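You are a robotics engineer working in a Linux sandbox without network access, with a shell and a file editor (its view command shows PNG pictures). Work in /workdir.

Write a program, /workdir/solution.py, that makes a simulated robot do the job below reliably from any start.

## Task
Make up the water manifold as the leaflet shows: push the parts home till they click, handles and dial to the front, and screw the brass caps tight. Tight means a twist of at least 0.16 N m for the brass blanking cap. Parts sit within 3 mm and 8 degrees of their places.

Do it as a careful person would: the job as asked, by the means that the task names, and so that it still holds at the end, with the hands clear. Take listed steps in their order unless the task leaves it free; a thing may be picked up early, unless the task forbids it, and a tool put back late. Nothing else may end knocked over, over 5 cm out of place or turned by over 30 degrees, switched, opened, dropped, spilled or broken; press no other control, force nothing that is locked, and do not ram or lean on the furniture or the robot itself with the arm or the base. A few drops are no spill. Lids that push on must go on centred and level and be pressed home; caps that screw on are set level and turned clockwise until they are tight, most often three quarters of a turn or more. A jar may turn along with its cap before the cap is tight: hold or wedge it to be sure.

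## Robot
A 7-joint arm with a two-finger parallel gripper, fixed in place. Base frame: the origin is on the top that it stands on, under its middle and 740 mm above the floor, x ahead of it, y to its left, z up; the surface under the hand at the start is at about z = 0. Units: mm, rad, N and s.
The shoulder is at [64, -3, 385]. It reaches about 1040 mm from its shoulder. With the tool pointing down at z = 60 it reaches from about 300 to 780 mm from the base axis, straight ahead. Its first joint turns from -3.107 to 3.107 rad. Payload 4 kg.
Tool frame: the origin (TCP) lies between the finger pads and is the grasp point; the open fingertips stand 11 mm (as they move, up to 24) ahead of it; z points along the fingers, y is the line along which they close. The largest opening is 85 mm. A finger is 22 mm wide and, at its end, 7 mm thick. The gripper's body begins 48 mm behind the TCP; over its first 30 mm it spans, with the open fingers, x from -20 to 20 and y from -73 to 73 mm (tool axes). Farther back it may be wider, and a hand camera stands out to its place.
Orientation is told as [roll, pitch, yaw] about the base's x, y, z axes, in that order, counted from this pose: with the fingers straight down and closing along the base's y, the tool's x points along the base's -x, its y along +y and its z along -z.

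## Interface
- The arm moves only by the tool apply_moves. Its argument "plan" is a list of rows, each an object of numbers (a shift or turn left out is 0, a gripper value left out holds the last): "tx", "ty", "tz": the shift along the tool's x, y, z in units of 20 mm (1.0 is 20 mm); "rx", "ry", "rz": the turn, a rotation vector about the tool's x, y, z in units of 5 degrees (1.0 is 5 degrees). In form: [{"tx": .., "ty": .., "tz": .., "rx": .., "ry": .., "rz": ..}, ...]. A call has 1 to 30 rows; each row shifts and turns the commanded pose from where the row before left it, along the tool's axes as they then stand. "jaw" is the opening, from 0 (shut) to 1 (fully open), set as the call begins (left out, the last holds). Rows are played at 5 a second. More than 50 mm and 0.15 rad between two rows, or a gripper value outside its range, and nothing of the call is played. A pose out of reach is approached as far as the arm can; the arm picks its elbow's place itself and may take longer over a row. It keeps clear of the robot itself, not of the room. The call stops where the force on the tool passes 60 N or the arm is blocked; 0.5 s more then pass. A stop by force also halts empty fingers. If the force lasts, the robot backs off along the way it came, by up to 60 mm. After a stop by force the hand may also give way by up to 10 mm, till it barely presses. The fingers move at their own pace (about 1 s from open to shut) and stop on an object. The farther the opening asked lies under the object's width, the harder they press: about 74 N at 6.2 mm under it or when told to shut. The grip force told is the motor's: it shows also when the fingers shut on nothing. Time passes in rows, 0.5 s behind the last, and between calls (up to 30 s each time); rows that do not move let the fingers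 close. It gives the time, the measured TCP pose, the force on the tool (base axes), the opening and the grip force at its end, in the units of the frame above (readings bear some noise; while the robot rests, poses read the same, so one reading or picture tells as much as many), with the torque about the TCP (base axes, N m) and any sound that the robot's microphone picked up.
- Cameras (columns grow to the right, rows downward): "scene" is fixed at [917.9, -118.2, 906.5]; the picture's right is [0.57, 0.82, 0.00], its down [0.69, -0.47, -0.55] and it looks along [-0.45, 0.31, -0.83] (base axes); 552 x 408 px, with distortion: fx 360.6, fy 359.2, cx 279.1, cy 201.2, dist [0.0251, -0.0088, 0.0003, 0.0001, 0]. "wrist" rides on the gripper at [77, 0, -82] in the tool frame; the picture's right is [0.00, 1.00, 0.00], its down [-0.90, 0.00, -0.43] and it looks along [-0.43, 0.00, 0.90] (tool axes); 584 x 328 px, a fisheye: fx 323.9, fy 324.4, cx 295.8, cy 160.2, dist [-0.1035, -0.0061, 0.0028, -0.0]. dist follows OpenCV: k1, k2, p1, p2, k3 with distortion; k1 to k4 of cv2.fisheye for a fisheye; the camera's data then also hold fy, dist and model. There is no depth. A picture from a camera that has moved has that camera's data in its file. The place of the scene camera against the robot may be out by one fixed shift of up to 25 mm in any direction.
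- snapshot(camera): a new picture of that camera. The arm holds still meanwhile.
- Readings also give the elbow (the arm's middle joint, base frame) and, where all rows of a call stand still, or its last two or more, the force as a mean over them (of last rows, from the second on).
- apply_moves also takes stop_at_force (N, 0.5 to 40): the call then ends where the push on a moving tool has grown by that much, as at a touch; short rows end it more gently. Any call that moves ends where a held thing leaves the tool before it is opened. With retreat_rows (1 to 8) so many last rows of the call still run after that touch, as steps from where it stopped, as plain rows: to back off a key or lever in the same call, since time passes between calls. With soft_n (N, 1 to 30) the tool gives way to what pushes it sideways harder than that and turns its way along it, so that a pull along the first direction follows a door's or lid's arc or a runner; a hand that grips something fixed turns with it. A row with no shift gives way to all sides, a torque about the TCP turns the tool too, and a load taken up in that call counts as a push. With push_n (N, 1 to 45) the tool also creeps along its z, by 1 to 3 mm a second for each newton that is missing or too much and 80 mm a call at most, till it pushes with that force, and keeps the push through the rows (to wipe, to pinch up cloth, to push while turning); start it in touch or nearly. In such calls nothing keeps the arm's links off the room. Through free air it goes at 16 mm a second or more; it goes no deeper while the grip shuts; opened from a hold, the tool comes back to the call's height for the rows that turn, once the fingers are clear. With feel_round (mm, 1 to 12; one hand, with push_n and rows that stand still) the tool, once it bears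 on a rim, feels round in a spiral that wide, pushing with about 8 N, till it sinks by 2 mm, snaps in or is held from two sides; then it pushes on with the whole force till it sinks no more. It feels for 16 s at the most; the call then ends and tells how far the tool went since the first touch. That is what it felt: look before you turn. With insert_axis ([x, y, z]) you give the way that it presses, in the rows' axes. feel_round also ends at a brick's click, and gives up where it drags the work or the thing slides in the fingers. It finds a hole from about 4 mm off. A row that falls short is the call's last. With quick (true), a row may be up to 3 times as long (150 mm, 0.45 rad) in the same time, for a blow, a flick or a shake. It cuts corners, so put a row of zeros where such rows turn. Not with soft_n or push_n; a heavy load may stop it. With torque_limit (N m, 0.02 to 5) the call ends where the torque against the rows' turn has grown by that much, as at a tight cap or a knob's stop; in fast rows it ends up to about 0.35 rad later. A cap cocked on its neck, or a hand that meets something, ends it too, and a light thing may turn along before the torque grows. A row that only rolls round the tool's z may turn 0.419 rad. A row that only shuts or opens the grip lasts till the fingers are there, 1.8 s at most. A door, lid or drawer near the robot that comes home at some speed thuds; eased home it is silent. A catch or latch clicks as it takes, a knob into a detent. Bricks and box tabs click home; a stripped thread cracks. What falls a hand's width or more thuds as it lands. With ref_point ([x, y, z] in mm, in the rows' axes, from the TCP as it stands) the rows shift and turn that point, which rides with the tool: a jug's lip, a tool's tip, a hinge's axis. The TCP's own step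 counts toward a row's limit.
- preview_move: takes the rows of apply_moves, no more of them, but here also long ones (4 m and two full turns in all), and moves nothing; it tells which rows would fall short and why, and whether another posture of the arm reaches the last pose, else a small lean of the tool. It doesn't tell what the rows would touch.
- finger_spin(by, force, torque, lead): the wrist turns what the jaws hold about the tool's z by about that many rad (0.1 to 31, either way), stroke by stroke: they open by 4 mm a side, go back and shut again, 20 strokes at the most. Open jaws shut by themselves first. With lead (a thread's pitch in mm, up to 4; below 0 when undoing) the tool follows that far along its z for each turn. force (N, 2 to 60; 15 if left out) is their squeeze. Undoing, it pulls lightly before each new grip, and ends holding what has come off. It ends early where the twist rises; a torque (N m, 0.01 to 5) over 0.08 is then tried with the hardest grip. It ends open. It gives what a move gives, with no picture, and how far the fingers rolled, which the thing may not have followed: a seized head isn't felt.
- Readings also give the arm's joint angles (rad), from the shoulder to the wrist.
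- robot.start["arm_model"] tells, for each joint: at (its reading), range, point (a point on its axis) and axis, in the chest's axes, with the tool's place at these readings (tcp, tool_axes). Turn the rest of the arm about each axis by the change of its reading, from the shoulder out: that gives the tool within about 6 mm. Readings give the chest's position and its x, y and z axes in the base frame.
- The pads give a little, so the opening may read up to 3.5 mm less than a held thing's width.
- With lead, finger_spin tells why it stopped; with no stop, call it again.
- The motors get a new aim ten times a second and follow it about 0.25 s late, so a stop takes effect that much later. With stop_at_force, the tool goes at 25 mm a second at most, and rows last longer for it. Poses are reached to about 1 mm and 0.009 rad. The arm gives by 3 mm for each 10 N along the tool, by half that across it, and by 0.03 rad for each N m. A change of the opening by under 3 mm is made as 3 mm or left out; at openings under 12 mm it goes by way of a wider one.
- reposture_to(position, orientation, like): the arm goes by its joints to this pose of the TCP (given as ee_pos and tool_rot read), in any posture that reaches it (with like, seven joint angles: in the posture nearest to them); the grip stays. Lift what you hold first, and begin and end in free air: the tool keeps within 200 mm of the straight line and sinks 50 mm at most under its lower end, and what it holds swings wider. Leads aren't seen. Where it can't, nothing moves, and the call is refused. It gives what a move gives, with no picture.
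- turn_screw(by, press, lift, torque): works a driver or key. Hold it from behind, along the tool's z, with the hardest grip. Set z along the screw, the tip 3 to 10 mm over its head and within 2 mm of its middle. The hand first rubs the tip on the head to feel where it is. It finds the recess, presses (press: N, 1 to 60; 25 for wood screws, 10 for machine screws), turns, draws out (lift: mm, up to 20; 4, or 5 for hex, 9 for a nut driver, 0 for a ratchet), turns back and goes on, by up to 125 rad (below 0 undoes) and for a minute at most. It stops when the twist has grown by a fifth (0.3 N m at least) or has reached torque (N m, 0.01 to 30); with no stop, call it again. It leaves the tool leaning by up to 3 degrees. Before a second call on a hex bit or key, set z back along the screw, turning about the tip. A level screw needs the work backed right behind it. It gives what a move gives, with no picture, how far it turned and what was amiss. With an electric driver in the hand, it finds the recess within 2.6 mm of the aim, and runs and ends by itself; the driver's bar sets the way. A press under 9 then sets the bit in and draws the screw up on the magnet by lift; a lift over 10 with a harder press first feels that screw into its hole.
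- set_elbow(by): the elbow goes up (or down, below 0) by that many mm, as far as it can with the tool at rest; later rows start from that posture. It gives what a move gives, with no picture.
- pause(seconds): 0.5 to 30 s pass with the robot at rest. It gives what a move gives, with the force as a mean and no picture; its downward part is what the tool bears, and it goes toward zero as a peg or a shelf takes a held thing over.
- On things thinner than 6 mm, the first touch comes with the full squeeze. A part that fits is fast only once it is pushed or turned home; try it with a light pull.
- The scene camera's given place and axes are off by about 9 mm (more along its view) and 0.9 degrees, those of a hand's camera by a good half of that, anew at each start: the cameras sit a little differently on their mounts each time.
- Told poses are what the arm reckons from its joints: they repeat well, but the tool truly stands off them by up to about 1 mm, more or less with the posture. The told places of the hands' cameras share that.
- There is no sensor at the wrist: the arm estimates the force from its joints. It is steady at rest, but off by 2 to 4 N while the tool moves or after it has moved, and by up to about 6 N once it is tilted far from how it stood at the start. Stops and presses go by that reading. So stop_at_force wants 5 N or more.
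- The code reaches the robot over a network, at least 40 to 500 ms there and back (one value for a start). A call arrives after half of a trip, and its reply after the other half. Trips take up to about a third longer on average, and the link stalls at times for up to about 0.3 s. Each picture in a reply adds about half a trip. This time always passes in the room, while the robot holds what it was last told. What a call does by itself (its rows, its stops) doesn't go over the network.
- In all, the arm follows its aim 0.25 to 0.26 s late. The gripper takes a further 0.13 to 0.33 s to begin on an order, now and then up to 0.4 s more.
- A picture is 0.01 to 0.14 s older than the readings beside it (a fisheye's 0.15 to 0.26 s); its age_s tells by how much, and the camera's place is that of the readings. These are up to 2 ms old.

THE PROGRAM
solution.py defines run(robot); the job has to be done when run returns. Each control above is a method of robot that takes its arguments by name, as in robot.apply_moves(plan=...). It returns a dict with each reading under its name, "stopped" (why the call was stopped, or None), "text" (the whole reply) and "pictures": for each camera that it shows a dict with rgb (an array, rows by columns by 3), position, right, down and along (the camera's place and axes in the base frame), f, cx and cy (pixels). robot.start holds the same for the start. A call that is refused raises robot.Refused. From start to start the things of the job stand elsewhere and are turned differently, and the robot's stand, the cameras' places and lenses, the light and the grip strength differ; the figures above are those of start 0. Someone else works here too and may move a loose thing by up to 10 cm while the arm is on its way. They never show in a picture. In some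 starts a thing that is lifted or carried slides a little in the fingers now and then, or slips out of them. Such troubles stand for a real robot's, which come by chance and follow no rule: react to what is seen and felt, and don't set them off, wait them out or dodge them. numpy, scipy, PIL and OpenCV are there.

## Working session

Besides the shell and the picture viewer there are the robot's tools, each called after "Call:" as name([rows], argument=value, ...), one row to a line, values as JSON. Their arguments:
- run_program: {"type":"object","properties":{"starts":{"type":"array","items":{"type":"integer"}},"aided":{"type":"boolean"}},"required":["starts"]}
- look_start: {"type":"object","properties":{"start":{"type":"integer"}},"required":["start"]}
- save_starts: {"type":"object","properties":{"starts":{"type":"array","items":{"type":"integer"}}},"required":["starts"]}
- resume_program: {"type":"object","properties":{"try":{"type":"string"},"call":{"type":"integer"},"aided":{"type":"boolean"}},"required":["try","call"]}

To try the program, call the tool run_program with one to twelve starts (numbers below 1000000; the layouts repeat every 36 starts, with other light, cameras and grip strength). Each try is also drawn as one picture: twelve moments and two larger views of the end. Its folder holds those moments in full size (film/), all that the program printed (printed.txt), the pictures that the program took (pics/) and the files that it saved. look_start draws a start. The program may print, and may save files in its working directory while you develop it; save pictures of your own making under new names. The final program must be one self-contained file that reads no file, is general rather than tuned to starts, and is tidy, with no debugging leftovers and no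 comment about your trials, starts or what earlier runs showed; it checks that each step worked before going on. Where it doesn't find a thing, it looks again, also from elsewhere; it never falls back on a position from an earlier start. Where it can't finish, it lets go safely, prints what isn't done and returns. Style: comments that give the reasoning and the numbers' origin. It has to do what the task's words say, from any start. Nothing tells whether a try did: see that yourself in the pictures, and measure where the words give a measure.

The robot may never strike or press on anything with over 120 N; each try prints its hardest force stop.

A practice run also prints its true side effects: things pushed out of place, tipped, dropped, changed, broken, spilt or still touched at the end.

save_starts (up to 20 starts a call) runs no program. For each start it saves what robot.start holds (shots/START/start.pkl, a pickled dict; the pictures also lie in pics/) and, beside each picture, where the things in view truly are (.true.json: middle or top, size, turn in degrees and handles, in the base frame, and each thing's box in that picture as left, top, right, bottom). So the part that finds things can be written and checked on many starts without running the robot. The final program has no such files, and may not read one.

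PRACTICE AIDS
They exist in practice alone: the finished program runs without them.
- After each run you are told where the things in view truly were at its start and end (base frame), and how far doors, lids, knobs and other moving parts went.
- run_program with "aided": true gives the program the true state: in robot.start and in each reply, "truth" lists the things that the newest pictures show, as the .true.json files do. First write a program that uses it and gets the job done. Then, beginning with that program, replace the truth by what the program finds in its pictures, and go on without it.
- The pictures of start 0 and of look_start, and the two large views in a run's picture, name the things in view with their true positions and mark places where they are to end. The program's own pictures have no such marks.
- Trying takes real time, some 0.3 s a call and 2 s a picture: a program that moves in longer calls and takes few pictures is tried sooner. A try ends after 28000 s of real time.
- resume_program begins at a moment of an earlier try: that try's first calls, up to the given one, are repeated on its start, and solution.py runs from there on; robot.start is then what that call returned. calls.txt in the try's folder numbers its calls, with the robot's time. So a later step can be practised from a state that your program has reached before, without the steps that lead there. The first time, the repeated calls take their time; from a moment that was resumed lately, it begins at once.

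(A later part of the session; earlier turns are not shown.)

```bash
cd /workdir; cat src/s4_plan.py
```

```text
# ---------------------------------------------------------------------------- holds and places

HOVER = 90              # the hand waits this far behind a hold, where the camera sees the part well
ABOVE = 45              # a carried part stops this far above its place, clear of any socket's rim
BENCH_GAP = 2           # left between the fingertips and the bench
TOUCH = 7               # a push that is surely a touch: the force reading drifts by up to 4 N
FIRM = 54               # above the firmest push fit (45 N) and below the arm's own stop (60 N)
PUSH = 40               # how far a part is pushed out of a tight spot at one go
STROKE = 90 * DEG       # the jaws then feel a cap's axis from two sides, at a stroke's two ends


class Hold:
    """A tool pose that grips a part; part_pose is the part's pose, maybe taken end for end."""

    def __init__(self, tool, part_pose, width, cost=0):
        self.tool, self.part_pose, self.width, self.cost = tool, part_pose, width, cost
        self.opening = None
        self.lifted = shift(Z * 30) @ tool

    @property
    def hover(self):
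        return self.tool @ shift(-Z * HOVER)

    def tool_for(self, part_pose):
        return part_pose @ np.linalg.inv(self.part_pose) @ self.tool


def leaning_tools(closing, lean):
    """Both tool orientations that close along a direction and lean about it."""
    level = unit(np.cross(closing, Z))
    z = np.cross(closing, level) * np.cos(lean) - level * np.sin(lean)
    return [frame((0, 0, 0), z, np.cross(side * closing, z)) for side in (1, -1)]


def upright_holds(part, pose):
    """Holds from above on a part that stands on one of its ends."""
    width, depth = part.top_hold
    upside_down = pose[2, 2] < 0
    if upside_down and part.kind == "valve":
        width, depth = 27, 11
    top = carry(pose, np.array([Z * (0 if upside_down else part.length)]))[0]
    sides = [(bearing * DEG, width, 0) for bearing in range(0, 180, 15)]
    if part.kind == "gauge":
        # It is held by its two faces, or else by its rim.
        sides = [(yaw_of(pose), width, 0), (yaw_of(pose) + np.pi / 2, 50, 0.5)]
    for (bearing, width, cost), lean in itertools.product(sides, np.arange(-60, 61, 15) * DEG):
        for tool in leaning_tools(heading(bearing), lean):
            tip = top + (tool[:3, 2] - Z) * depth / 2
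            tip[2] = max(tip[2], top[2] - part.length + BENCH_GAP + 1 + 11 * abs(np.sin(lean)))
            yield Hold(shift(tip) @ tool @ shift(-Z * fingertip(width)), pose, width, cost + abs(lean) * 3)


def pinch(part, pose, middle, closing, width, leans, cost=0, deep=True):
    """Holds round a point of a lying part.  The fingertips go down to what it lies on, or only 4 mm past the point."""
    ground = max(carry(pose, part.skin)[:, 2].min(), 0) + BENCH_GAP + 4 * (part.kind == "cap")
    for lean in np.array(leans) * DEG:
        for tool in leaning_tools(closing, lean):
            # With the pads' ends at the point, their lowest corner would stand this far above the ground.
            room = middle[2] - 11 * abs(tool[2, 0]) - (width / 2 + 13) * abs(closing[2]) - ground
            down = unit(closing * closing[2] - Z)
            tip = middle + 11 * (tool[:3, 2] - down * (down @ tool[:3, 2]))
            tip += down * (room / -down[2] if deep else 4 - 11 * abs(np.sin(lean)))
            if deep or room > 4 - 11 * abs(np.sin(lean)):
                yield Hold(shift(tip) @ tool @ shift(-Z * fingertip(width)), pose, width,
                           cost + 4 * max(0, abs(lean) - 50 * DEG))


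def lying_holds(part, pose, loose):
    """Holds on a lying part.  Leaning towards its upper end lets the hand stand it up."""
    axis = pose[:3, 2]
    across = unit(np.cross(Z, axis))
    places = [(pose[:3, 3] + axis * along + across * offset * np.sign(across @ pose[:3, 0]), width, offset)
              for along, width, offset in part.pinches]
    on_rim = part.kind == "gauge" and abs(pose[2, 0]) < 0.5
    if on_rim:
        places[0] = places[0][0], part.top_hold[0], 0
    if part.kind == "valve" and abs(pose[2, 0]) > 0.5:
        # A lever that is not at the side is no use for the grip.
        del places[0]
    yield from pinch(part, pose, places[0][0], across, places[0][1], range(-60, 61, 5))
    if not loose:
        return
    # What lies against a fixture may still be had near one end, by a shallow grip, by a hand that
    # tilts so that one finger stays above the fixture, or from end to end.
    leans = range(-60, 61, 15)
    for i, (middle, width, _) in enumerate(places):
        is_round = width < 40 and not (on_rim and i == 0)
        for tilt in (0, -12, 12, -24, 24) if is_round else (0,):
            closing = turn(axis * tilt * DEG)[:3, :3] @ across
            cost = 0.3 + 0.4 * i + abs(tilt) / 20
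            yield from pinch(part, pose, middle, closing, width, leans, cost + 0.5, deep=False)
            if i and not tilt:
                yield from pinch(part, pose, middle, closing, width, leans, cost)
    if part.kind == "gauge" and not on_rim:
        for angle in (-50, -25, 25, 50):
            yield from pinch(part, pose, places[0][0], turn(Z * angle * DEG)[:3, :3] @ across, 50, leans, 0.5)
    elif part.length < 70:
        for side, deep in itertools.product((0, -6, 6), (True, False)):
            middle = pose[:3, 3] + axis * part.length / 2 + across * side
            yield from pinch(part, pose, middle, axis, part.length, leans, 1 + abs(side) / 10 + 0.5 * (not deep), deep)


def holds(part, pose, loose=False):
    """The holds in which the jaws square a part up for fitting; loose ones only serve to move it."""
    if is_upright(pose):
        return list(upright_holds(part, pose))
    ends = [pose, pose @ upside_down(part.length)] if part.reversible else [pose]
    return [hold for end in ends for hold in lying_holds(part, end, loose)]


class Planner:
    """Chooses how to hold a part and where to take it."""

    def __init__(self, arm):
        self.arm = arm
        self.tried = []             # tool poses of the present step's earlier tries

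    def cost(self, tool):
        """The arm's strain at a pose; a new try prefers other poses than those that have failed."""
        like = [difference(tool, other) for other in self.tried]
        return strain(tool) + 2 * sum(np.linalg.norm(move) < 25 and np.linalg.norm(spin) < 0.3 for move, spin in like)

    def is_free(self, tools, opening, part, margin):
        lowest = carry(np.array(tools), hand_points(opening))[..., 2].min()
        return lowest > BENCH_GAP - 1 and self.arm.clearance(tools, opening, ignore=[part], limit=margin).min() >= margin

    def free_holds(self, part, candidates, margin):
        """The holds that the hand can come down to and lift from, with cost and opening, cheapest first."""
        found = []
        for hold in candidates:
            hold.cost += max(self.cost(hold.tool), strain(hold.hover), strain(shift(Z * 40) @ hold.tool))
            way = [hold.tool @ shift(-Z * back) for back in (0, 20, 45, HOVER)]
            for extra, cost in ((20, 0), (11, 1), (7, 2)):
                hold.opening = min(hold.width + extra, OPEN)
                if (hold.cost < np.inf and self.is_free(way[:1], hold.opening, part, margin)
                        and self.is_free(way[1:], hold.opening, part, margin)):
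                    if not self.is_free([shift(Z * up) @ hold.tool for up in (20, 45, 70)], hold.opening, part, margin):
                        # Under the robot's plate, say, the only way out is the way in.
                        hold.lifted, cost = hold.hover, cost + 3
                    hold.cost += cost
                    found.append(hold)
                    break
        return sorted(found, key=lambda hold: hold.cost)

    def placings(self, part, hold, poses, margin):
        """Of (cost, pose) pairs those to which the hold can bring the part, with the arm's cost added."""
        options = []
        for cost, placed in poses:
            tool = hold.tool_for(placed)
            spin = to_polar(tool)[5]
            cost += self.cost(tool) + 4 * max(0, lean_of(tool) - 45 * DEG)
            options.append((cost + 0.25 * abs(spin - to_polar(hold.tool)[5]) + 0.3 * abs(spin), placed))
        for cost, placed in sorted(options, key=lambda option: option[0]):
            way = [shift(Z * up) @ hold.tool_for(placed) for up in (1, 15, 35, 60)]
            if cost < np.inf and self.is_free(way, min(hold.width + 12, OPEN), part, margin):
                yield cost, placed

    def rehearse(self, part, hold, places, start):
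        """The first of the places that the arm can go through with, and its state there; or None."""
        arm, way_in_and_out = self.arm, straight(hold.hover, hold.tool, 30) + straight(hold.tool, hold.lifted, 30)
        try:
            gripping = arm.joints.track(arm.plan(*start, hold.hover, hold.opening)[2], way_in_and_out)
        except NoWay:
            return None
        load = carry(np.linalg.inv(hold.tool) @ hold.part_pose, part.skin)
        for placed in places if gripping is not None else ():
            above = shift(Z * ABOVE) @ hold.tool_for(placed)
            try:
                angles = arm.plan(hold.lifted, gripping, above, hold.width, load, ignore=[part])[2]
            except NoWay:
                continue
            if arm.joints.track(angles, [hold.tool_for(placed)]) is not None:
                return placed, (above, angles)
        return None

    def fitting(self, part, pose, seat, start, margin):
        """A hold on the part at this pose, and the pose in which that puts it on its seat; or None."""
        # With more lean than this the hand would lie on the manifold.
        candidates = [h for h in holds(part, pose) if lean_of(h.tool_for(seat)) < 71 * DEG]
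        turns = [((part.has_front and angle != 0) * (0.8 + abs(angle) / 180), seat @ turn(Z * angle * DEG))
                 for angle in range(-180, 180, 15)]
        options = []
        for hold in self.free_holds(part, candidates, margin)[:24]:
            places = list(itertools.islice(self.placings(part, hold, turns, margin), 7))[::3]
            if places:
                options.append((hold.cost + places[0][0], hold, [placed for _, placed in places]))
        for _, hold, places in sorted(options, key=lambda option: option[0])[:8]:
            result = self.rehearse(part, hold, places, start)
            if result:
                return hold, result[0]
        return None

    def spots(self, part, bench):
        """Places round the manifold with room for a part and for the hand, the handiest first."""
        points = carry(bench, lattice(np.arange(-440, 450, 40), np.arange(-240, 250, 40), [20]))
        room = gaps([t for t in self.arm.obstacles() if t is not part], points, 130)
        radius = np.hypot(*(points - SHOULDER)[:, :2].T)
        cost = np.abs(radius - 520) / 100 + (130 - room) / 30 + np.linalg.norm(points - part.middle, axis=1) / 500
        chosen = []
        for i in np.argsort(cost):
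            if room[i] > 55 and all(np.linalg.norm(points[i] - other) > 100 for other in chosen):
                chosen.append(points[i])
        return [point * [1, 1, 0] for point in chosen[:6]]

    def resting(self, part, seat, bench, start, margin):
        """A hold and a place on the bench from which the part can then be fitted; or None."""
        def rests(hold):
            """The ways of resting that leave the jaws as level as they were, and the hand above the bench."""
            tools = [(hold.tool_for(rest), rest) for rest in part.handy]
            return [rest for tool, rest in tools if abs(tool[2, 1]) < abs(hold.tool[2, 1]) + 0.2 and lean_of(tool) < 61 * DEG]

        candidates = self.free_holds(part, [h for h in holds(part, part.pose, loose=True) if rests(h)], margin)
        for spot, hold in itertools.product(self.spots(part, bench), candidates[:4] + candidates[4:40:6]):
            poses = [shift(spot) @ turn(Z * yaw * DEG) @ rest for rest in rests(hold) for yaw in range(0, 360, 30)]
            # The next hold is easiest with the part's upper end towards the robot.
            poses = [(1 + placed[:3, 2] @ unit(spot - SHOULDER * [1, 1, 0]), placed) for placed in poses]
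            for _, placed in itertools.islice(self.placings(part, hold, poses, 8), 3):
                result = self.rehearse(part, hold, [placed], start)
                if result and self.fitting(part, placed, seat, result[1], 7):
                    return hold, placed
        return None

    def pushing(self, part):
        """For a part that no hold fits, the poses between which the shut fingertips push it into the open; or None."""
        things, skin = [t for t in self.arm.obstacles() if t is not part], carry(part.pose, part.skin)
        ways = []
        for way in map(heading, np.arctan2(*part.pose[1::-1, 2]) + np.arange(0, 360, 20) * DEG):
            rooms = gaps(things, skin + 2 * Z + np.linspace(0, PUSH, 5)[:, None, None] * way, 30)
            if rooms.min() > rooms[0].min() - 1.5:
                radius = np.hypot(*(part.middle + PUSH * way - SHOULDER)[:2])
                ways.append((abs(radius - 520) / 15 - rooms[-1].mean(), way))
        leans = [np.eye(4)] + [turn(heading(a * DEG) * lean * DEG) for lean in (20, 35, 50) for a in range(0, 360, 45)]
        tips = hand_points(0)[hand_points(0)[:, 2] > 0] - fingertip(0) * Z
        for _, way in sorted(ways, key=lambda option: option[0]):
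            rear, options = skin[skin @ way < (skin @ way).min() + 4], []
            for lean, spin, side in itertools.product(leans, range(4), (0, -7, 7)):
                tool = lean @ frame((0, 0, 0), -Z, way) @ turn(Z * spin * np.pi / 2)
                tip = rear.mean(0) + side * np.cross(Z, way) - 19 * way
                tip[2] = max(rear[:, 2].min() - 8, skin[:, 2].min(), 0) + 3.5 - carry(tool, tips)[:, 2].min()
                tool = shift(tip) @ tool @ shift(-Z * fingertip(0))
                options.append((self.cost(tool) + lean_of(tool) + abs(side) / 10, tool))
            for cost, tool in sorted(options, key=lambda option: option[0]):
                path = straight(tool, shift((PUSH + 10) * way) @ tool, 12)
                if (cost < np.inf and self.is_free(path + [shift(Z * 30) @ path[-1]], 0, part, 2)
                        and self.is_free([shift(Z * up) @ tool for up in (0, 15, 30)], 0, None, 2) and strain(path[-1]) < np.inf):
                    return tool, path[-1]
        return None

    def pressing(self, part):
        """The tool pose in which the shut fingertips rest on a seated part's upper end."""
        top, options = carry(part.pose, part.length * Z[None])[0], []
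        # Close to the robot the hand has to lean.  It then pushes with the long outer edge of one
        # fingertip, and that edge has to lie across the gauge's round head.
        for yaw in (90, 270) if part.kind == "gauge" else range(0, 360, 15):
            for lean in np.arange(-30, 31, 10) * DEG:
                tool = (shift(top) @ turn(Z * (yaw_of(part.pose) + yaw * DEG)) @ DOWN @ turn(X * lean)
                        @ shift([0, -7 * np.sign(lean), -fingertip(0)]))
                spin = to_polar(tool)[5]
                cost = max(self.cost(tool), strain(shift(-Z * FIRM * SPRING) @ tool)) + 4 * abs(lean)
                options.append((cost + 0.3 * abs(spin) + 0.3 * abs(spin - to_polar(self.arm.pose)[5]), tool))
        for cost, tool in sorted(options, key=lambda option: option[0]):
            if cost < np.inf and self.is_free([tool, shift(Z * 30) @ tool], 0, part, 5):
                return tool
        raise NoWay(f"the hand cannot get on top of the {part.name}")

    def turning(self, part, angle):
        """A hold on a seated part, and the tool poses that turn it by the angle, or by as much of it as they can."""
        holds = [h for h in upright_holds(part, part.pose) if lean_of(h.tool) < 31 * DEG]
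        holds = self.free_holds(part, holds, 4)
        for share in (1, 0.5, 0.25):
            steps = np.sign(angle) * spaced(0, abs(share * angle), 0.12)[1:]
            # Seen from above the tool's spin runs clockwise.
            for hold in sorted(holds, key=lambda h: h.cost + abs(to_polar(h.tool)[5] - share * angle / 2)):
                path = [hold.tool_for(part.pose @ turn(Z * step)) for step in steps]
                if (abs(to_polar(hold.tool)[5] - share * angle) < 2.6 and max(map(strain, path)) < np.inf
                        and self.is_free(path, hold.opening, part, 4)):
                    return hold, path
        raise NoWay(f"the hand cannot turn the {part.name}")

    def screwing(self, cap):
        """An upright hold at which a stroke begins; it is deep enough for all of the cap's way down."""
        options, width = [], cap.top_hold[0]
        for yaw in range(0, 360, 15):
            tool = shift(Z * (fingertip(width) - 2.5)) @ cap.seat @ turn(Z * yaw * DEG) @ DOWN
            # The last joint is kept away from its ends, where the others would have to help it.
            options.append((self.cost(tool) + abs(to_polar(tool)[5] + STROKE / 2), Hold(tool, cap.seat, width)))
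        for cost, hold in sorted(options, key=lambda option: option[0]):
            hold.opening = width + 10
            way = [shift(Z * 30) @ hold.tool] + [hold.tool @ turn(Z * a) for a in spaced(0, STROKE, 0.3)]
            if cost < np.inf and self.arm.clearance(way, hold.opening, ignore=[cap, cap.base]).min() > 3:
                return hold
        raise NoWay("the hand cannot get on top of the cap")
```

```bash
cd /workdir; cat src/s5_job.py; cat src/d_wrap.py src/d_drop.py; cat mkdrop.sh; cat ed.py
```

```text
# ---------------------------------------------------------------------------- the job

TIGHT = 0.3                     # N m: the 0.16 that is asked for, and the wrist's friction
TRIES = 8
FRONT_TOLERANCE = 4 * DEG       # 8 degrees are allowed; a look is good to about 1


def kit():
    """The parts in the leaflet's order, each with its port's place and the height of its foot."""
    pipes = [pipe("long pipe", 96), pipe("short pipe", 66), pipe("long pipe", 96), pipe("short pipe", 66)]
    fittings = [valve("blue"), valve("red"), valve("green"), coupler()]
    ends = [cap(), cap(), cap(), gauge()]
    for x, lower, middle, upper in zip(PORTS, pipes, fittings, ends):
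        lower.place = x, PORT_FLOOR
        middle.place = x, PORT_FLOOR + lower.length - SOCKET_DEPTH
        upper.place = x, middle.place[1] + middle.length - (CAP_SET if upper.kind == "cap" else SOCKET_DEPTH)
        upper.base = middle
    # The red valve is the lowest, so its cap goes on while its neighbours leave the most room.
    return pipes + fittings + [ends[1], ends[0], ends[2], ends[3]]


class Job:
    def __init__(self, robot):
        self.parts = kit()
        self.scene = Scene(robot, self.parts)
        self.arm, self.camera = self.scene.arm, self.scene.camera
        self.planner = Planner(self.arm)
        self.held = None            # the part in the hand, and the hold with which it was taken
        self.done = []
        self.clicks_due = 0         # how many clicks the present step has to make
        self.pushes_unanswered = 0  # how often it has given the firmest push and heard no click

    def run(self):
        self.persist(self.scene.survey)
        for part in self.parts:
            part.seat = self.scene.manifold.pose @ shift([part.place[0], 0, part.place[1]]) @ turn(-Z * np.pi / 2)
        for part in self.parts:
            self.arm.sounds, self.planner.tried = "", []
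            self.clicks_due, self.pushes_unanswered = int(part.kind != "cap"), 0
            self.persist(self.mount, part)
            self.done.append(part)

    def persist(self, step, *arguments):
        """Tries a step until it works.  Every try begins with an empty hand and a new look."""
        for tries_left in reversed(range(TRIES)):
            try:
                return step(*arguments)
            except Trouble as trouble:
                print("trouble:", trouble)
                self.recover()
                if not tries_left:
                    raise

    def mount(self, part):
        if part.kind == "cap" and (part.seated or "pop" in self.arm.sounds):
            self.restore_valve(part)
        for _ in range(6):
            if not part.seated:
                self.bring(part)
        if not part.seated:
            raise Trouble(f"the {part.name} is still not within the hand's reach")
        if part.kind == "cap":
            self.screw(part)
        else:
            self.secure(part)

    # ------------------------------------------------------------------------ carrying

    def bring(self, part):
        """Sets the part loosely on its seat or, if it lies awkwardly for that, gets it to a better spot."""
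        self.scene.inspect(part)
        # The hand keeps ample room round it, and less only where it has to.
        if not (any(self.put_on_seat(part, margin) or self.put_aside(part, margin) for margin in (7, 2.5))
                or self.make_room(part) or self.push_out(part) or self.put_aside(part, 1)):
            raise Trouble(f"the hand finds no hold on the {part.name}")

    def put_on_seat(self, part, margin):
        start = self.arm.pose, self.arm.angles
        plan = not self.scene.leans(part) and self.planner.fitting(part, part.pose, part.seat, start, margin)
        if plan:
            self.pick(part, plan[0])
            self.insert(plan[1])
        return bool(plan)

    def make_room(self, part):
        """Puts aside a loose part that lies so near to this one that it may be in the hand's way."""
        for other in self.parts:
            if other is not part and not other.seated and other.gap(carry(part.pose, part.skin), 40).min() < 40:
                self.scene.inspect(other)
                if self.put_aside(other, 2.5):
                    return True
        return False

    def push_out(self, part):
        plan = self.planner.pushing(part)
        if plan:
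            print("push", part.name, plan[0][:3, 3].round(), plan[1][:3, 3].round())
            self.planner.tried.append(plan[0])
            self.arm.go(shift(Z * 30) @ plan[0], 0)
            if self.arm.feel(self.arm.aim(plan[0]), TOUCH, step=3) and self.arm.pose[2, 3] > plan[0][2, 3] + 5:
                raise Trouble(f"the hand met something beside the {part.name}")
            self.arm.feel(shift((plan[1] - plan[0])[:3, 3]) @ self.arm.pose, TOUCH + 2)
            self.arm.move(shift(Z * 30) @ self.arm.pose)
        return bool(plan)

    def put_aside(self, part, margin):
        plan = self.planner.resting(part, part.seat, self.scene.manifold.pose, (self.arm.pose, self.arm.angles), margin)
        if plan:
            self.pick(part, plan[0])
            self.set_down(plan[1])
        return bool(plan)

    def pick(self, part, hold):
        arm = self.arm
        self.planner.tried.append(hold.tool)
        arm.go(hold.hover, hold.opening)
        if not self.scene.bears_out(part, self.camera.shoot()):
            part.pose = None
            raise Trouble(f"the {part.name} is no longer where it was")
        # The fingertips may well meet the bench at the very end.
        touched = arm.feel(hold.tool @ shift(-Z * 12), TOUCH + 2) or arm.feel(arm.aim(hold.tool), TOUCH + 2, step=3)
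        if touched and np.linalg.norm(difference(arm.measured, hold.tool)[0]) > 4:
            arm.move(hold.hover)
            raise Trouble(f"the hand met something on its way to the {part.name}")
        arm.grip(0)
        if abs(arm.width - hold.width + 1) > 4:
            width = arm.width
            arm.grip(hold.opening)
            arm.move(hold.hover)
            raise Trouble(f"the jaws closed to {width:.0f} mm, which is not the {part.name}")
        # The jaws have centred the part between them; the other way it lies as far off as the hand stands.
        hold.tool = hold.tool @ shift(difference(hold.tool, arm.measured)[0] * [1, 0, 1])
        hold.width = arm.width
        self.held, part.pose, part.seated = (part, hold), None, False
        arm.load = carry(np.linalg.inv(hold.tool) @ hold.part_pose, part.skin)
        if arm.feel(hold.lifted, 25):
            raise Trouble(f"the {part.name} is caught")

    def carry_to(self, placed):
        """Carries the held part to above a pose.  Returns the tool pose that puts it there."""
        part, hold = self.held
        goal = hold.tool_for(placed)
        self.planner.tried.append(goal)
        self.arm.go(shift(Z * ABOVE) @ goal)
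        if self.arm.width < hold.width - 4:
            raise Trouble(f"the {part.name} has slipped out")
        return goal

    def release(self, placed):
        arm = self.arm
        part, hold = self.held
        arm.grip(min(hold.width + 13, OPEN))
        self.held, arm.load, part.pose = None, None, placed
        arm.move(shift(Z * 60) @ arm.pose)

    def set_down(self, placed):
        goal = self.carry_to(placed)
        self.arm.feel(shift(Z * 4) @ goal, TOUCH) or self.arm.feel(shift(-Z * 8) @ goal, TOUCH, step=2)
        self.release(placed)

    def insert(self, placed):
        """Lowers the held part into its socket, or a cap over its thread, and lets go."""
        arm = self.arm
        part = self.held[0]
        goal = self.carry_to(placed)
        if part.kind == "cap":
            # The thread pulls a cap to its middle, and the hand would then pull the valve askew.
            # So the cap is let go half way on, and slides down the rest by itself.
            heights, entered = (20, 12, 7.5, 2.5), 4
        else:
            # A push fit slides freely up to its last millimetre.
            heights, entered = (36, 29, 7), 14

        def height():
            return arm.measured[2, 3] - goal[2, 3]

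        for stage in heights:
            touched = arm.feel(arm.aim(shift(Z * stage) @ goal), TOUCH - (stage < 5), step=1.5 if stage < 5 else 3)
            if touched:
                break
            last = (arm.measured - goal)[:2, 3].round(1) if stage != heights[-1] else last
        print(f"  insert {part.name}: touched {touched} at {(arm.measured - goal)[:3, 3].round(1)} F {arm.force}", locals().get("last"))
        if touched and height() > entered and part.kind != "cap":
            arm.play([arm.pose] * 5, push_n=10, feel_round=6, insert_axis=(-arm.pose[2, :3]).tolist())
            print("  feel_round", arm.reading["stopped"], (arm.measured - goal)[:3, 3].round(1))
            arm.pose = arm.measured
        if touched and height() > entered:
            arm.move(shift(Z * 30) @ arm.pose)
            raise Trouble(f"the {part.name} does not go onto its seat")
        part.seated, part.turned = True, 0
        self.release(placed.copy())

    def recover(self):
        """Leaves the hand empty and in free air.  A part that it still holds is put back where it was."""
        arm = self.arm
        arm.pose = arm.measured
        if self.held:
            part, hold = self.held
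            try:
                if arm.width > hold.width - 4 and arm.opening == 0:
                    self.set_down(hold.part_pose)
            except Trouble as trouble:
                print("trouble:", trouble)
        if self.held or arm.opening < arm.width - 1:
            self.held, arm.load = None, None
            arm.grip(min(arm.width + 13, OPEN))
        if arm.pose[2, 3] < 280:
            ways = [straight(arm.pose, goal, 17) for goal in (shift(Z * 50) @ arm.pose, arm.pose @ shift(-Z * 50))]
            arm.play(max(ways, key=lambda way: arm.clearance(way, round(arm.width), limit=10).sum()))

    # ------------------------------------------------------------------------ making fast

    @property
    def open_joints(self):
        """How many push fits have yet to click.  One that is pulled askew comes apart with a pop."""
        return self.clicks_due + self.arm.sounds.count("pop") - self.arm.sounds.count("snap")

    def take_top(self, part, hold):
        """Brings the open jaws round the upper end of a seated part."""
        arm, depth = self.arm, part.top_hold[1]
        self.planner.tried.append(hold.tool)
        arm.go(shift(Z * (depth + 25)) @ hold.tool, hold.opening)
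        if arm.feel(shift(Z * 10) @ hold.tool, TOUCH + 2) or arm.feel(arm.aim(hold.tool), TOUCH + 2):
            raise Trouble(f"the hand met something at the {part.name}")

    def leave_top(self, part):
        self.arm.move(shift(Z * (part.top_hold[1] + 25)) @ self.arm.pose)

    def secure(self, part):
        """Turns a seated part to the front and presses it home."""
        if part.has_front:
            self.turn_to_front(part)
        if self.open_joints > 0:
            self.press(part)
            if part.has_front and abs(self.scene.measure_front(part)) > 1.5 * FRONT_TOLERANCE:
                raise Trouble(f"the {part.name} has turned under the push")

    def turn_to_front(self, part):
        arm = self.arm
        for _ in range(8):
            error, fast = self.scene.measure_front(part), self.open_joints <= 0
            if abs(error) < FRONT_TOLERANCE * (1.5 if fast else 1):
                return
            hold, path = self.planner.turning(part, -error)
            self.take_top(part, hold)
            arm.grip(0 if fast else hold.width - 4)
            print("  width", arm.width)
            # A part that has clicked does not turn, so it is drawn out of its catch first.
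            while self.open_joints <= 0 and arm.pose[2, 3] < hold.tool[2, 3] + 15:
                arm.play([shift(Z * 1.5) @ arm.pose] * 2)
            if self.open_joints <= 0:
                raise Trouble(f"the {part.name} does not come out of its catch")
            arm.follow([shift(Z * 3 * fast) @ pose for pose in path])
            arm.grip(hold.opening)
            self.leave_top(part)
        raise Trouble(f"the {part.name} does not turn to the front")

    def press(self, part):
        """Pushes on the part's upper end with the shut fingertips until all joints below have clicked."""
        arm = self.arm
        tool = self.planner.pressing(part)
        self.planner.tried.append(tool)
        arm.go(shift(Z * 32) @ tool, 0)
        touched = arm.feel(shift(Z * 6) @ tool, TOUCH)
        idle = arm.force
        if not (touched or arm.feel(arm.aim(shift(-Z * 9) @ tool), TOUCH, step=2)):
            part.pose, part.seated = None, False
            raise Trouble(f"the {part.name} is not on its seat")
        first, drift, log = arm.pose, np.zeros(3), []
        while self.open_joints > 0 and arm.force[2] < FIRM - 2:
            if not -4 < arm.measured[2, 3] - tool[2, 3] < 12 or arm.pose[2, 3] < tool[2, 3] - 35:
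                break
            # The arm gives sideways under a push, and 5 N from the side undo a joint.  So the hand
            # follows the side force, and goes on drifting that way (it takes 0.5 mm for each N).
            side = (arm.force - idle) * [1, 1, 0]
            drift = (drift + 0.12 * side).clip(-1.5, 1.5)
            down = min(7, FIRM - arm.force[2]) * SPRING
            if arm.play([shift(drift + 0.2 * side - Z * down) @ arm.pose] * 2):
                break
            log.append(f"{arm.measured[2, 3] - tool[2, 3]:.1f}/{(arm.force - idle).round().astype(int).tolist()}")
        height = arm.measured[2, 3] - tool[2, 3]
        print(f"  press {part.name}: lean {lean_of(tool) / DEG:.0f}", *log, (arm.measured - tool)[:2, 3].round(1), arm.sounds)
        arm.follow(straight(arm.pose, first, 6) + straight(first, shift(Z * 32) @ first, 12))
        if abs(height) > 3.5:
            raise Trouble(f"the {part.name} stands {height:.0f} mm off its height")
        if self.open_joints > 0:
            # Two clicks at once may sound as one, so what stays silent under two such pushes is home.
            self.pushes_unanswered += 1
            if self.pushes_unanswered < 2:
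                raise Trouble(f"the {part.name} has not clicked")
            self.clicks_due -= self.open_joints

    def spin(self, cap):
        """Turns a cap on its valve, stroke by stroke.  Tells whether the twist rose to TIGHT.

        A hand that is 1 mm off the cap's axis wrenches the valve out of its catch.  But shut jaws
        pull the hand onto that axis, so it is learnt from where they stand, at each end of each stroke.
        """
        arm, hold = self.arm, self.planner.screwing(cap)
        self.take_top(cap, hold)
        start, stroke = hold.tool, turn(Z * STROKE)
        free_run = 2 * np.pi * CAP_TRAVEL / PITCH - 0.8
        pops, tight = arm.sounds.count("pop"), False

        def centred(share):
            closing = arm.measured[:3, 1]
            print(f"   {cap.turned:.1f} off {(arm.measured - start)[:3, 3].round(1)} F {arm.force} w {arm.width} c {(start - hold.tool)[:2, 3].round(1)} {arm.sounds}")
            return shift(share * closing * (closing @ (arm.measured - start)[:3, 3])) @ start

        for pose in (stroke, np.eye(4)):
            arm.roll(start @ pose)
            arm.grip(hold.width - 3)
            start = centred(1)
            arm.grip(hold.opening)
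        while not tight and cap.turned < free_run + 8 and arm.sounds.count("pop") == pops:
            arm.roll(start)
            arm.grip(hold.width - 3)
            if arm.width < hold.width - 2.5:
                break
            start = centred(0.3)
            if cap.turned < free_run - 0.1:
                # This light grip slips before it could strip a thread that is tight sooner.
                angle = min(STROKE, free_run - cap.turned)
                arm.roll(start @ turn(Z * angle) @ shift(Z * PITCH * angle / (2 * np.pi)))
                start = centred(0.3)
            else:
                angle = 1
                tight = "torque asked for" in (arm.call("finger_spin", by=angle, torque=TIGHT, lead=PITCH) or "")
                arm.pose, arm.opening = arm.measured, arm.width
                print(f"  finger_spin {arm.reading['fingers rolled']} {arm.reading['stopped']} {arm.sounds}")
            cap.turned += angle
            arm.grip(hold.opening)
        arm.grip(hold.opening)
        self.leave_top(cap)
        return tight and arm.sounds.count("pop") == pops

    def screw(self, cap):
        """Screws a cap tight, and checks that it has gone down its thread and that its valve has held."""
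        pops = self.arm.sounds.count("pop")
        tight = self.spin(cap)
        depth = self.scene.measure_depth(cap)
        if self.arm.sounds.count("pop") > pops or not self.valve_holds(cap):
            cap.turned -= STROKE
            raise Trouble(f"the {cap.base.name} has come loose")
        if depth < CAP_TRAVEL - 3:
            self.take_off(cap)
            raise Trouble("the cap has not gone down its thread")
        if not tight:
            cap.turned -= 4
            raise Trouble("the cap does not get tight")

    def valve_holds(self, cap):
        return self.open_joints <= 0 and abs(self.scene.measure_front(cap.base)) < 1.75 * FRONT_TOLERANCE

    def restore_valve(self, cap):
        """Fits a valve anew that has come loose or turned.  It does not click home with its cap on."""
        if not self.valve_holds(cap):
            if cap.seated:
                self.take_off(cap)
            self.secure(cap.base)

    def take_off(self, cap):
        """Unscrews a cap and sets it on the bench.  Under a push a loose valve follows by about a third."""
        arm, hold = self.arm, self.planner.screwing(cap)
        self.take_top(cap, hold)
        for _ in range(int(2 * max(cap.turned, 0) / STROKE) + 4):
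            arm.roll(hold.tool @ turn(Z * STROKE))
            arm.grip(0)
            arm.play([arm.pose] * 2 + straight(arm.pose, hold.tool, 30), push_n=12)
            arm.pose = arm.measured
            arm.grip(hold.opening)
            arm.move(hold.tool)
        self.leave_top(cap)
        cap.pose, cap.turned = cap.seat.copy(), 0
        if not any(self.put_aside(cap, margin) for margin in (7, 2.5)):
            raise Trouble("the hand finds no way to take the cap off")


def run(robot):
    job = Job(robot)
    try:
        job.run()
    except Trouble:
        print("not done:", ", ".join(part.name for part in job.parts if part not in job.done))
    else:
        print("the manifold is made up")


# ---- dev only: logging
import time, traceback, pickle
class Proxy:
    def __init__(s, robot):
        s.r=robot; s.Refused=robot.Refused; s.start=robot.start; s.n=0; s.shots=[]; s.last=robot.start; s.log=open('log.txt','w'); s.truth=None
    def __getattr__(s,name):
        f=getattr(s.r,name)
        def g(**k):
            s.n+=1; rep=f(**k)
            if name=='snapshot':
                p=dict(rep['pictures']['wrist']); p['png']=cv2.imencode('.png',np.asarray(p.pop('rgb'))[:,:,::-1])[1]
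                who=[f.name for f in traceback.extract_stack()[:-1] if f.name not in('shoot','look','g','persist','run','mount','<module>','_run','inner')]
                s.shots.append(dict(label='/'.join(who[-2:]),pic=p,width=s.last['gripper_width'],truth=rep.get('truth'),n=s.n)); s.truth=rep.get('truth')
                s.log.write('#%d snapshot %d %s\n'%(s.n,len(s.shots)-1,s.shots[-1]['label']))
            elif 'ee_pos' in rep:
                s.last=rep; o={a:b for a,b in k.items() if a!='plan'}
                s.log.write('#%d %.1f %s%s %s p=%s F=%s w=%.1f q=%s %s %s\n'%(s.n,rep['t'],name,len(k['plan']) if 'plan' in k else '',o or '',rep['ee_pos'],rep['ft_force'],rep['gripper_width'],np.round(rep['joint angles'],1).tolist(),rep.get('heard') or '',rep['stopped'] or ('OUT OF REACH' if 'out of reach' in rep['text'] else '')))
            s.log.flush()
            return rep
        return g
_print=print; RESUMED=False
def run(robot):
    global print
    rb=Proxy(robot); job=Job(rb); short=[]
    def print(*a):
        m=' '.join(map(str,a)); rb.log.write('>> '+m+'\n')
        if not m.startswith(' ') or 'press' in m and RESUMED: _print('#%d'%rb.n,m[:250])
    poses=[]
    shoot=job.camera.shoot
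    def logged():
        v=shoot(); poses.append([(t.name,t.pose,getattr(t,'seated',0)) for t in job.scene.fixtures+job.parts]); return v
    job.camera.shoot=logged
    try:
        job.run(); print('DONE t=%.0f cpu=%.0f pics=%d'%(rb.last['t'],time.process_time(),len(rb.shots)))
    except Trouble:
        print('not done:',', '.join(p.name for p in job.parts if p not in job.done))
    except Exception:
        _print(traceback.format_exc()[-900:])
    finally:
        pickle.dump(dict(shots=rb.shots,poses=poses,mount=job.camera.mount,in_tool=job.camera.in_tool,wood=job.camera.wood,start={k:v for k,v in rb.start.items() if k!='pictures'}),open('data.pkl','wb'))


# ---- dev only: lets go of parts on purpose, to practise finding them again
_carry=Job.carry_to; _rng=[None]
def _dropping(self,placed):
    part,hold=self.held; arm=self.arm
    if _rng[0] is None: _rng[0]=np.random.default_rng(int(abs(self.camera.mount[0,3])*1e6))
    rng=_rng[0]
    if not getattr(part,'dropped',0) and rng.uniform()<0.6:
        part.dropped=1
        top,swings,_=arm.plan(arm.pose,arm.angles,shift(Z*ABOVE)@hold.tool_for(placed),arm.width,arm.load)
        if top[2,3]>arm.pose[2,3]+1: arm.move(top)
        k=rng.integers(len(swings))
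        for pose,q in swings[:k]: arm.swing(pose,q)
        q=arm.angles+rng.uniform(0.1,0.9)*(swings[k][1]-arm.angles)
        arm.swing(arm.joints.forward(q)[0],q)
        way=[shift(unit((swings[-1][0]-arm.pose)[:3,3]*[1,1,0]+1e-3)*12*i)@arm.pose for i in range(1,7)]
        if rng.uniform()<0.5 and arm.clearance(way,round(arm.width+25),arm.load).min()>8 and strain(way[-1])<2:
            arm.opening=min(arm.width+25,OPEN); arm.play(way,jaw=arm.opening/OPEN)
        else: arm.grip(min(arm.width+25,OPEN))
        raise Trouble('DROPPED %s at %s'%(part.name,arm.pose[:3,3].round()))
    return _carry(self,placed)
Job.carry_to=_dropping
def _noscrew(self,cap): self.scene.measure_depth(cap)
Job.screw=_noscrew
#!/bin/sh
cd /workdir; cat src/d_wrap.py src/d_drop.py | sed "s/if not m.startswith(' ') or/if not m.startswith((' ','rows','trouble: DROP','push')) or/" > /tmp/dd.py; ./mk.sh /tmp/dd.py
def sub(f,a,b):
    s=open(f).read(); assert s.count(a)==1,(f,a,s.count(a)); open(f,'w').write(s.replace(a,b))
def block(f,a,b,new):
    s=open(f).read(); assert s.count(a)==1,(f,a); i=s.index(a); j=s.index(b,i+1) if b else len(s); open(f,'w').write(s[:i]+new+s[j:])
m,arm,vis,sc,pl,job=['/workdir/src/%s.py'%n for n in ('s1_model','s2_arm','s3_vis','s3b_scene','s4_plan','s5_job')]
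```

```bash
cd /workdir; ls; ls runs 2>/dev/null | tail -5; cat lg.sh lc.sh
```

```text
__pycache__
base1.py
build.sh
cam0.py
dev.py
e1.py
e10.py
e11.py
e2.py
e3.py
e4.py
e5.py
e6.py
e7.py
e8.py
e9.py
ecom.py
ed.py
kin0.py
lc.sh
lg.sh
lib0.py
m0.npy
mk.sh
mkdrop.sh
mkres.py
o1.txt
o2.txt
pics
runs
sheet.py
shots
solution.py
src
src_033
src_045
src_055
src_056
src_057
start0
t.py
t1.py
t10.py
t11.py
t12.py
t13.py
t14.py
t15.py
t16.py
t17.py
t18.py
t19.py
t2.py
t20.py
t21.py
t22.py
t23.py
t24.py
t25.py
t26.py
t27.py
t3.py
t30.py
t31.py
t32.py
t33.py
t4.py
t40.py
t41.py
t42.py
t5.py
t50.py
t51.py
t52.py
t53.py
t54.py
t55.py
t56.py
t57.py
t58.py
t59.py
t6.py
t60.py
t61.py
t62.py
t63.py
t64.py
t65.py
t66.py
t67.py
t68.py
t69.py
t7.py
t70.py
t8.py
t9.py
tab.py
truth
v
vis0.py
058_start47
058_start49
058_start53
058_start65
058_start68
#!/bin/sh
# the program's own prints of runs
for d in /workdir/runs/$1*; do echo "== $d"; grep -a '^>>' $d/log.txt | cut -c4-${2:-170}; done
#!/bin/sh
# compact call log: lc.sh RUN FROM TO
python - "$@" <<'P'
import sys,re,glob
f=glob.glob('/workdir/runs/%s*/log.txt'%sys.argv[1])[0]; a,b=int(sys.argv[2]),int(sys.argv[3]); n=0
for l in open(f,errors='ignore'):
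    m=re.match(r'#(\d+) ',l)
    if m: n=int(m[1])
    if a<=n<=b and ' pause ' not in l and 'swing refused' not in l:
        l=re.sub(r"reposture_to \{.*?\}",'swing',l.rstrip()); l=l.replace('apply_moves','mv').replace("'stop_at_force': ",'sf').replace('/logged','')
        l=re.sub(r"\{'jaw': (\d\.\d\d?)\d*\}",r'jaw\1',l); l=re.sub(r'(-?\d+)\.\d(?=[,\]].*F=)',r'\1',l); l=l.replace(', ',',')
        if 'q' not in sys.argv[4:]: l=re.sub(r' q=\[.*?\]','',l)
        print(l[:150])
P
```

```bash
cd /workdir; grep -a -n 'OUT OF REACH\|out of reach' runs/058_start37/log.txt | head -5 | cut -c1-220; n=$(grep -a -m1 'OUT OF REACH' runs/058_start37/log.txt | sed 's/^#\([0-9]*\).*/\1/'); ./lc.sh 058_start37 $((n-14)) $((n+8)) q
```

```text
773:#737 1772.2 apply_moves2  p=[289.1, -255.5, 476.6] F=[-3.4, 0.4, -1.7] w=85.2 q=[-1.1, -0.2, -0.0, 1.9, -0.4, 1.2, 0.9]  OUT OF REACH
774:>> trouble: out of reach
786:#752 1790.1 apply_moves2  p=[206.7, -282.1, 416.1] F=[-3.2, 1.0, 0.0] w=85.2 q=[-1.1, -0.2, 0.3, 2.1, -0.4, 1.0, 1.2]  OUT OF REACH
787:>> trouble: out of reach
799:#767 1808.5 apply_moves2  p=[207.1, -282.5, 416.6] F=[-1.6, -0.8, -1.4] w=85.2 q=[-1.2, -0.2, 0.2, 2.1, -0.4, 1.0, 1.2]  OUT OF REACH
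#723 snapshot 90 measure_leaflet
#724 1761.4 swing p=[430,-205,553] F=[-2.8,0.3,-1.4] w=85.2 q=[-0.5,-0.0,0.2,1.5,-0.2,1.3,0.5]
#726 snapshot 91 measure_leaflet
#729 1766.3 swing p=[358,-241,516] F=[-2.5,1.0,-1.7] w=85.2 q=[-0.7,-0.1,0.2,1.7,-0.3,1.2,0.7]
#731 1768.0 swing p=[322,-251,496] F=[-1.9,0.0,-2.6] w=85.2 q=[-0.9,-0.1,0.1,1.8,-0.3,1.2,0.8]
>> rows instead of a swing [-0.88,-0.14,0.12,1.79,-0.3,1.18,0.8] [-1.03,-0.17,0.09,1.88,-0.33,1.15,0.89]
#733 1770.2 mv2  p=[288,-255,476] F=[-3.3,0.3,-1.9] w=85.2 q=[-1.1,-0.2,-0.0,1.9,-0.4,1.2,0.9]
>> rows instead of a swing [-1.15,-0.17,-0.01,1.88,-0.36,1.15,0.92] [-1.25,-0.21,-0.01,1.97,-0.38,1.12,1.01]
#737 1772.2 mv2  p=[289,-255,476] F=[-3.4,0.4,-1.7] w=85.2 q=[-1.1,-0.2,-0.0,1.9,-0.4,1.2,0.9]  OUT OF REACH
>> trouble: out of reach
#738 1775.6 swing p=[603,-59,553] F=[-1.3,0.1,-1.8] w=85.2 q=[-0.3,0.3,-0.0,1.1,-0.3,1.4,0.8]
#740 snapshot 92 measure_leaflet
#741 1779.6 swing p=[429,-218,553] F=[-2.9,-0.6,-3.0] w=85.2 q=[-0.7,0.1,0.1,1.4,-0.4,1.4,1.0]
#743 snapshot 93 measure_leaflet
#745 1784.6 swing p=[302,-282,479] F=[-1.3,-1.1,-1.6] w=85.2 q=[-1.1,-0.1,0.1,1.8,-0.4,1.2,1.1]
```

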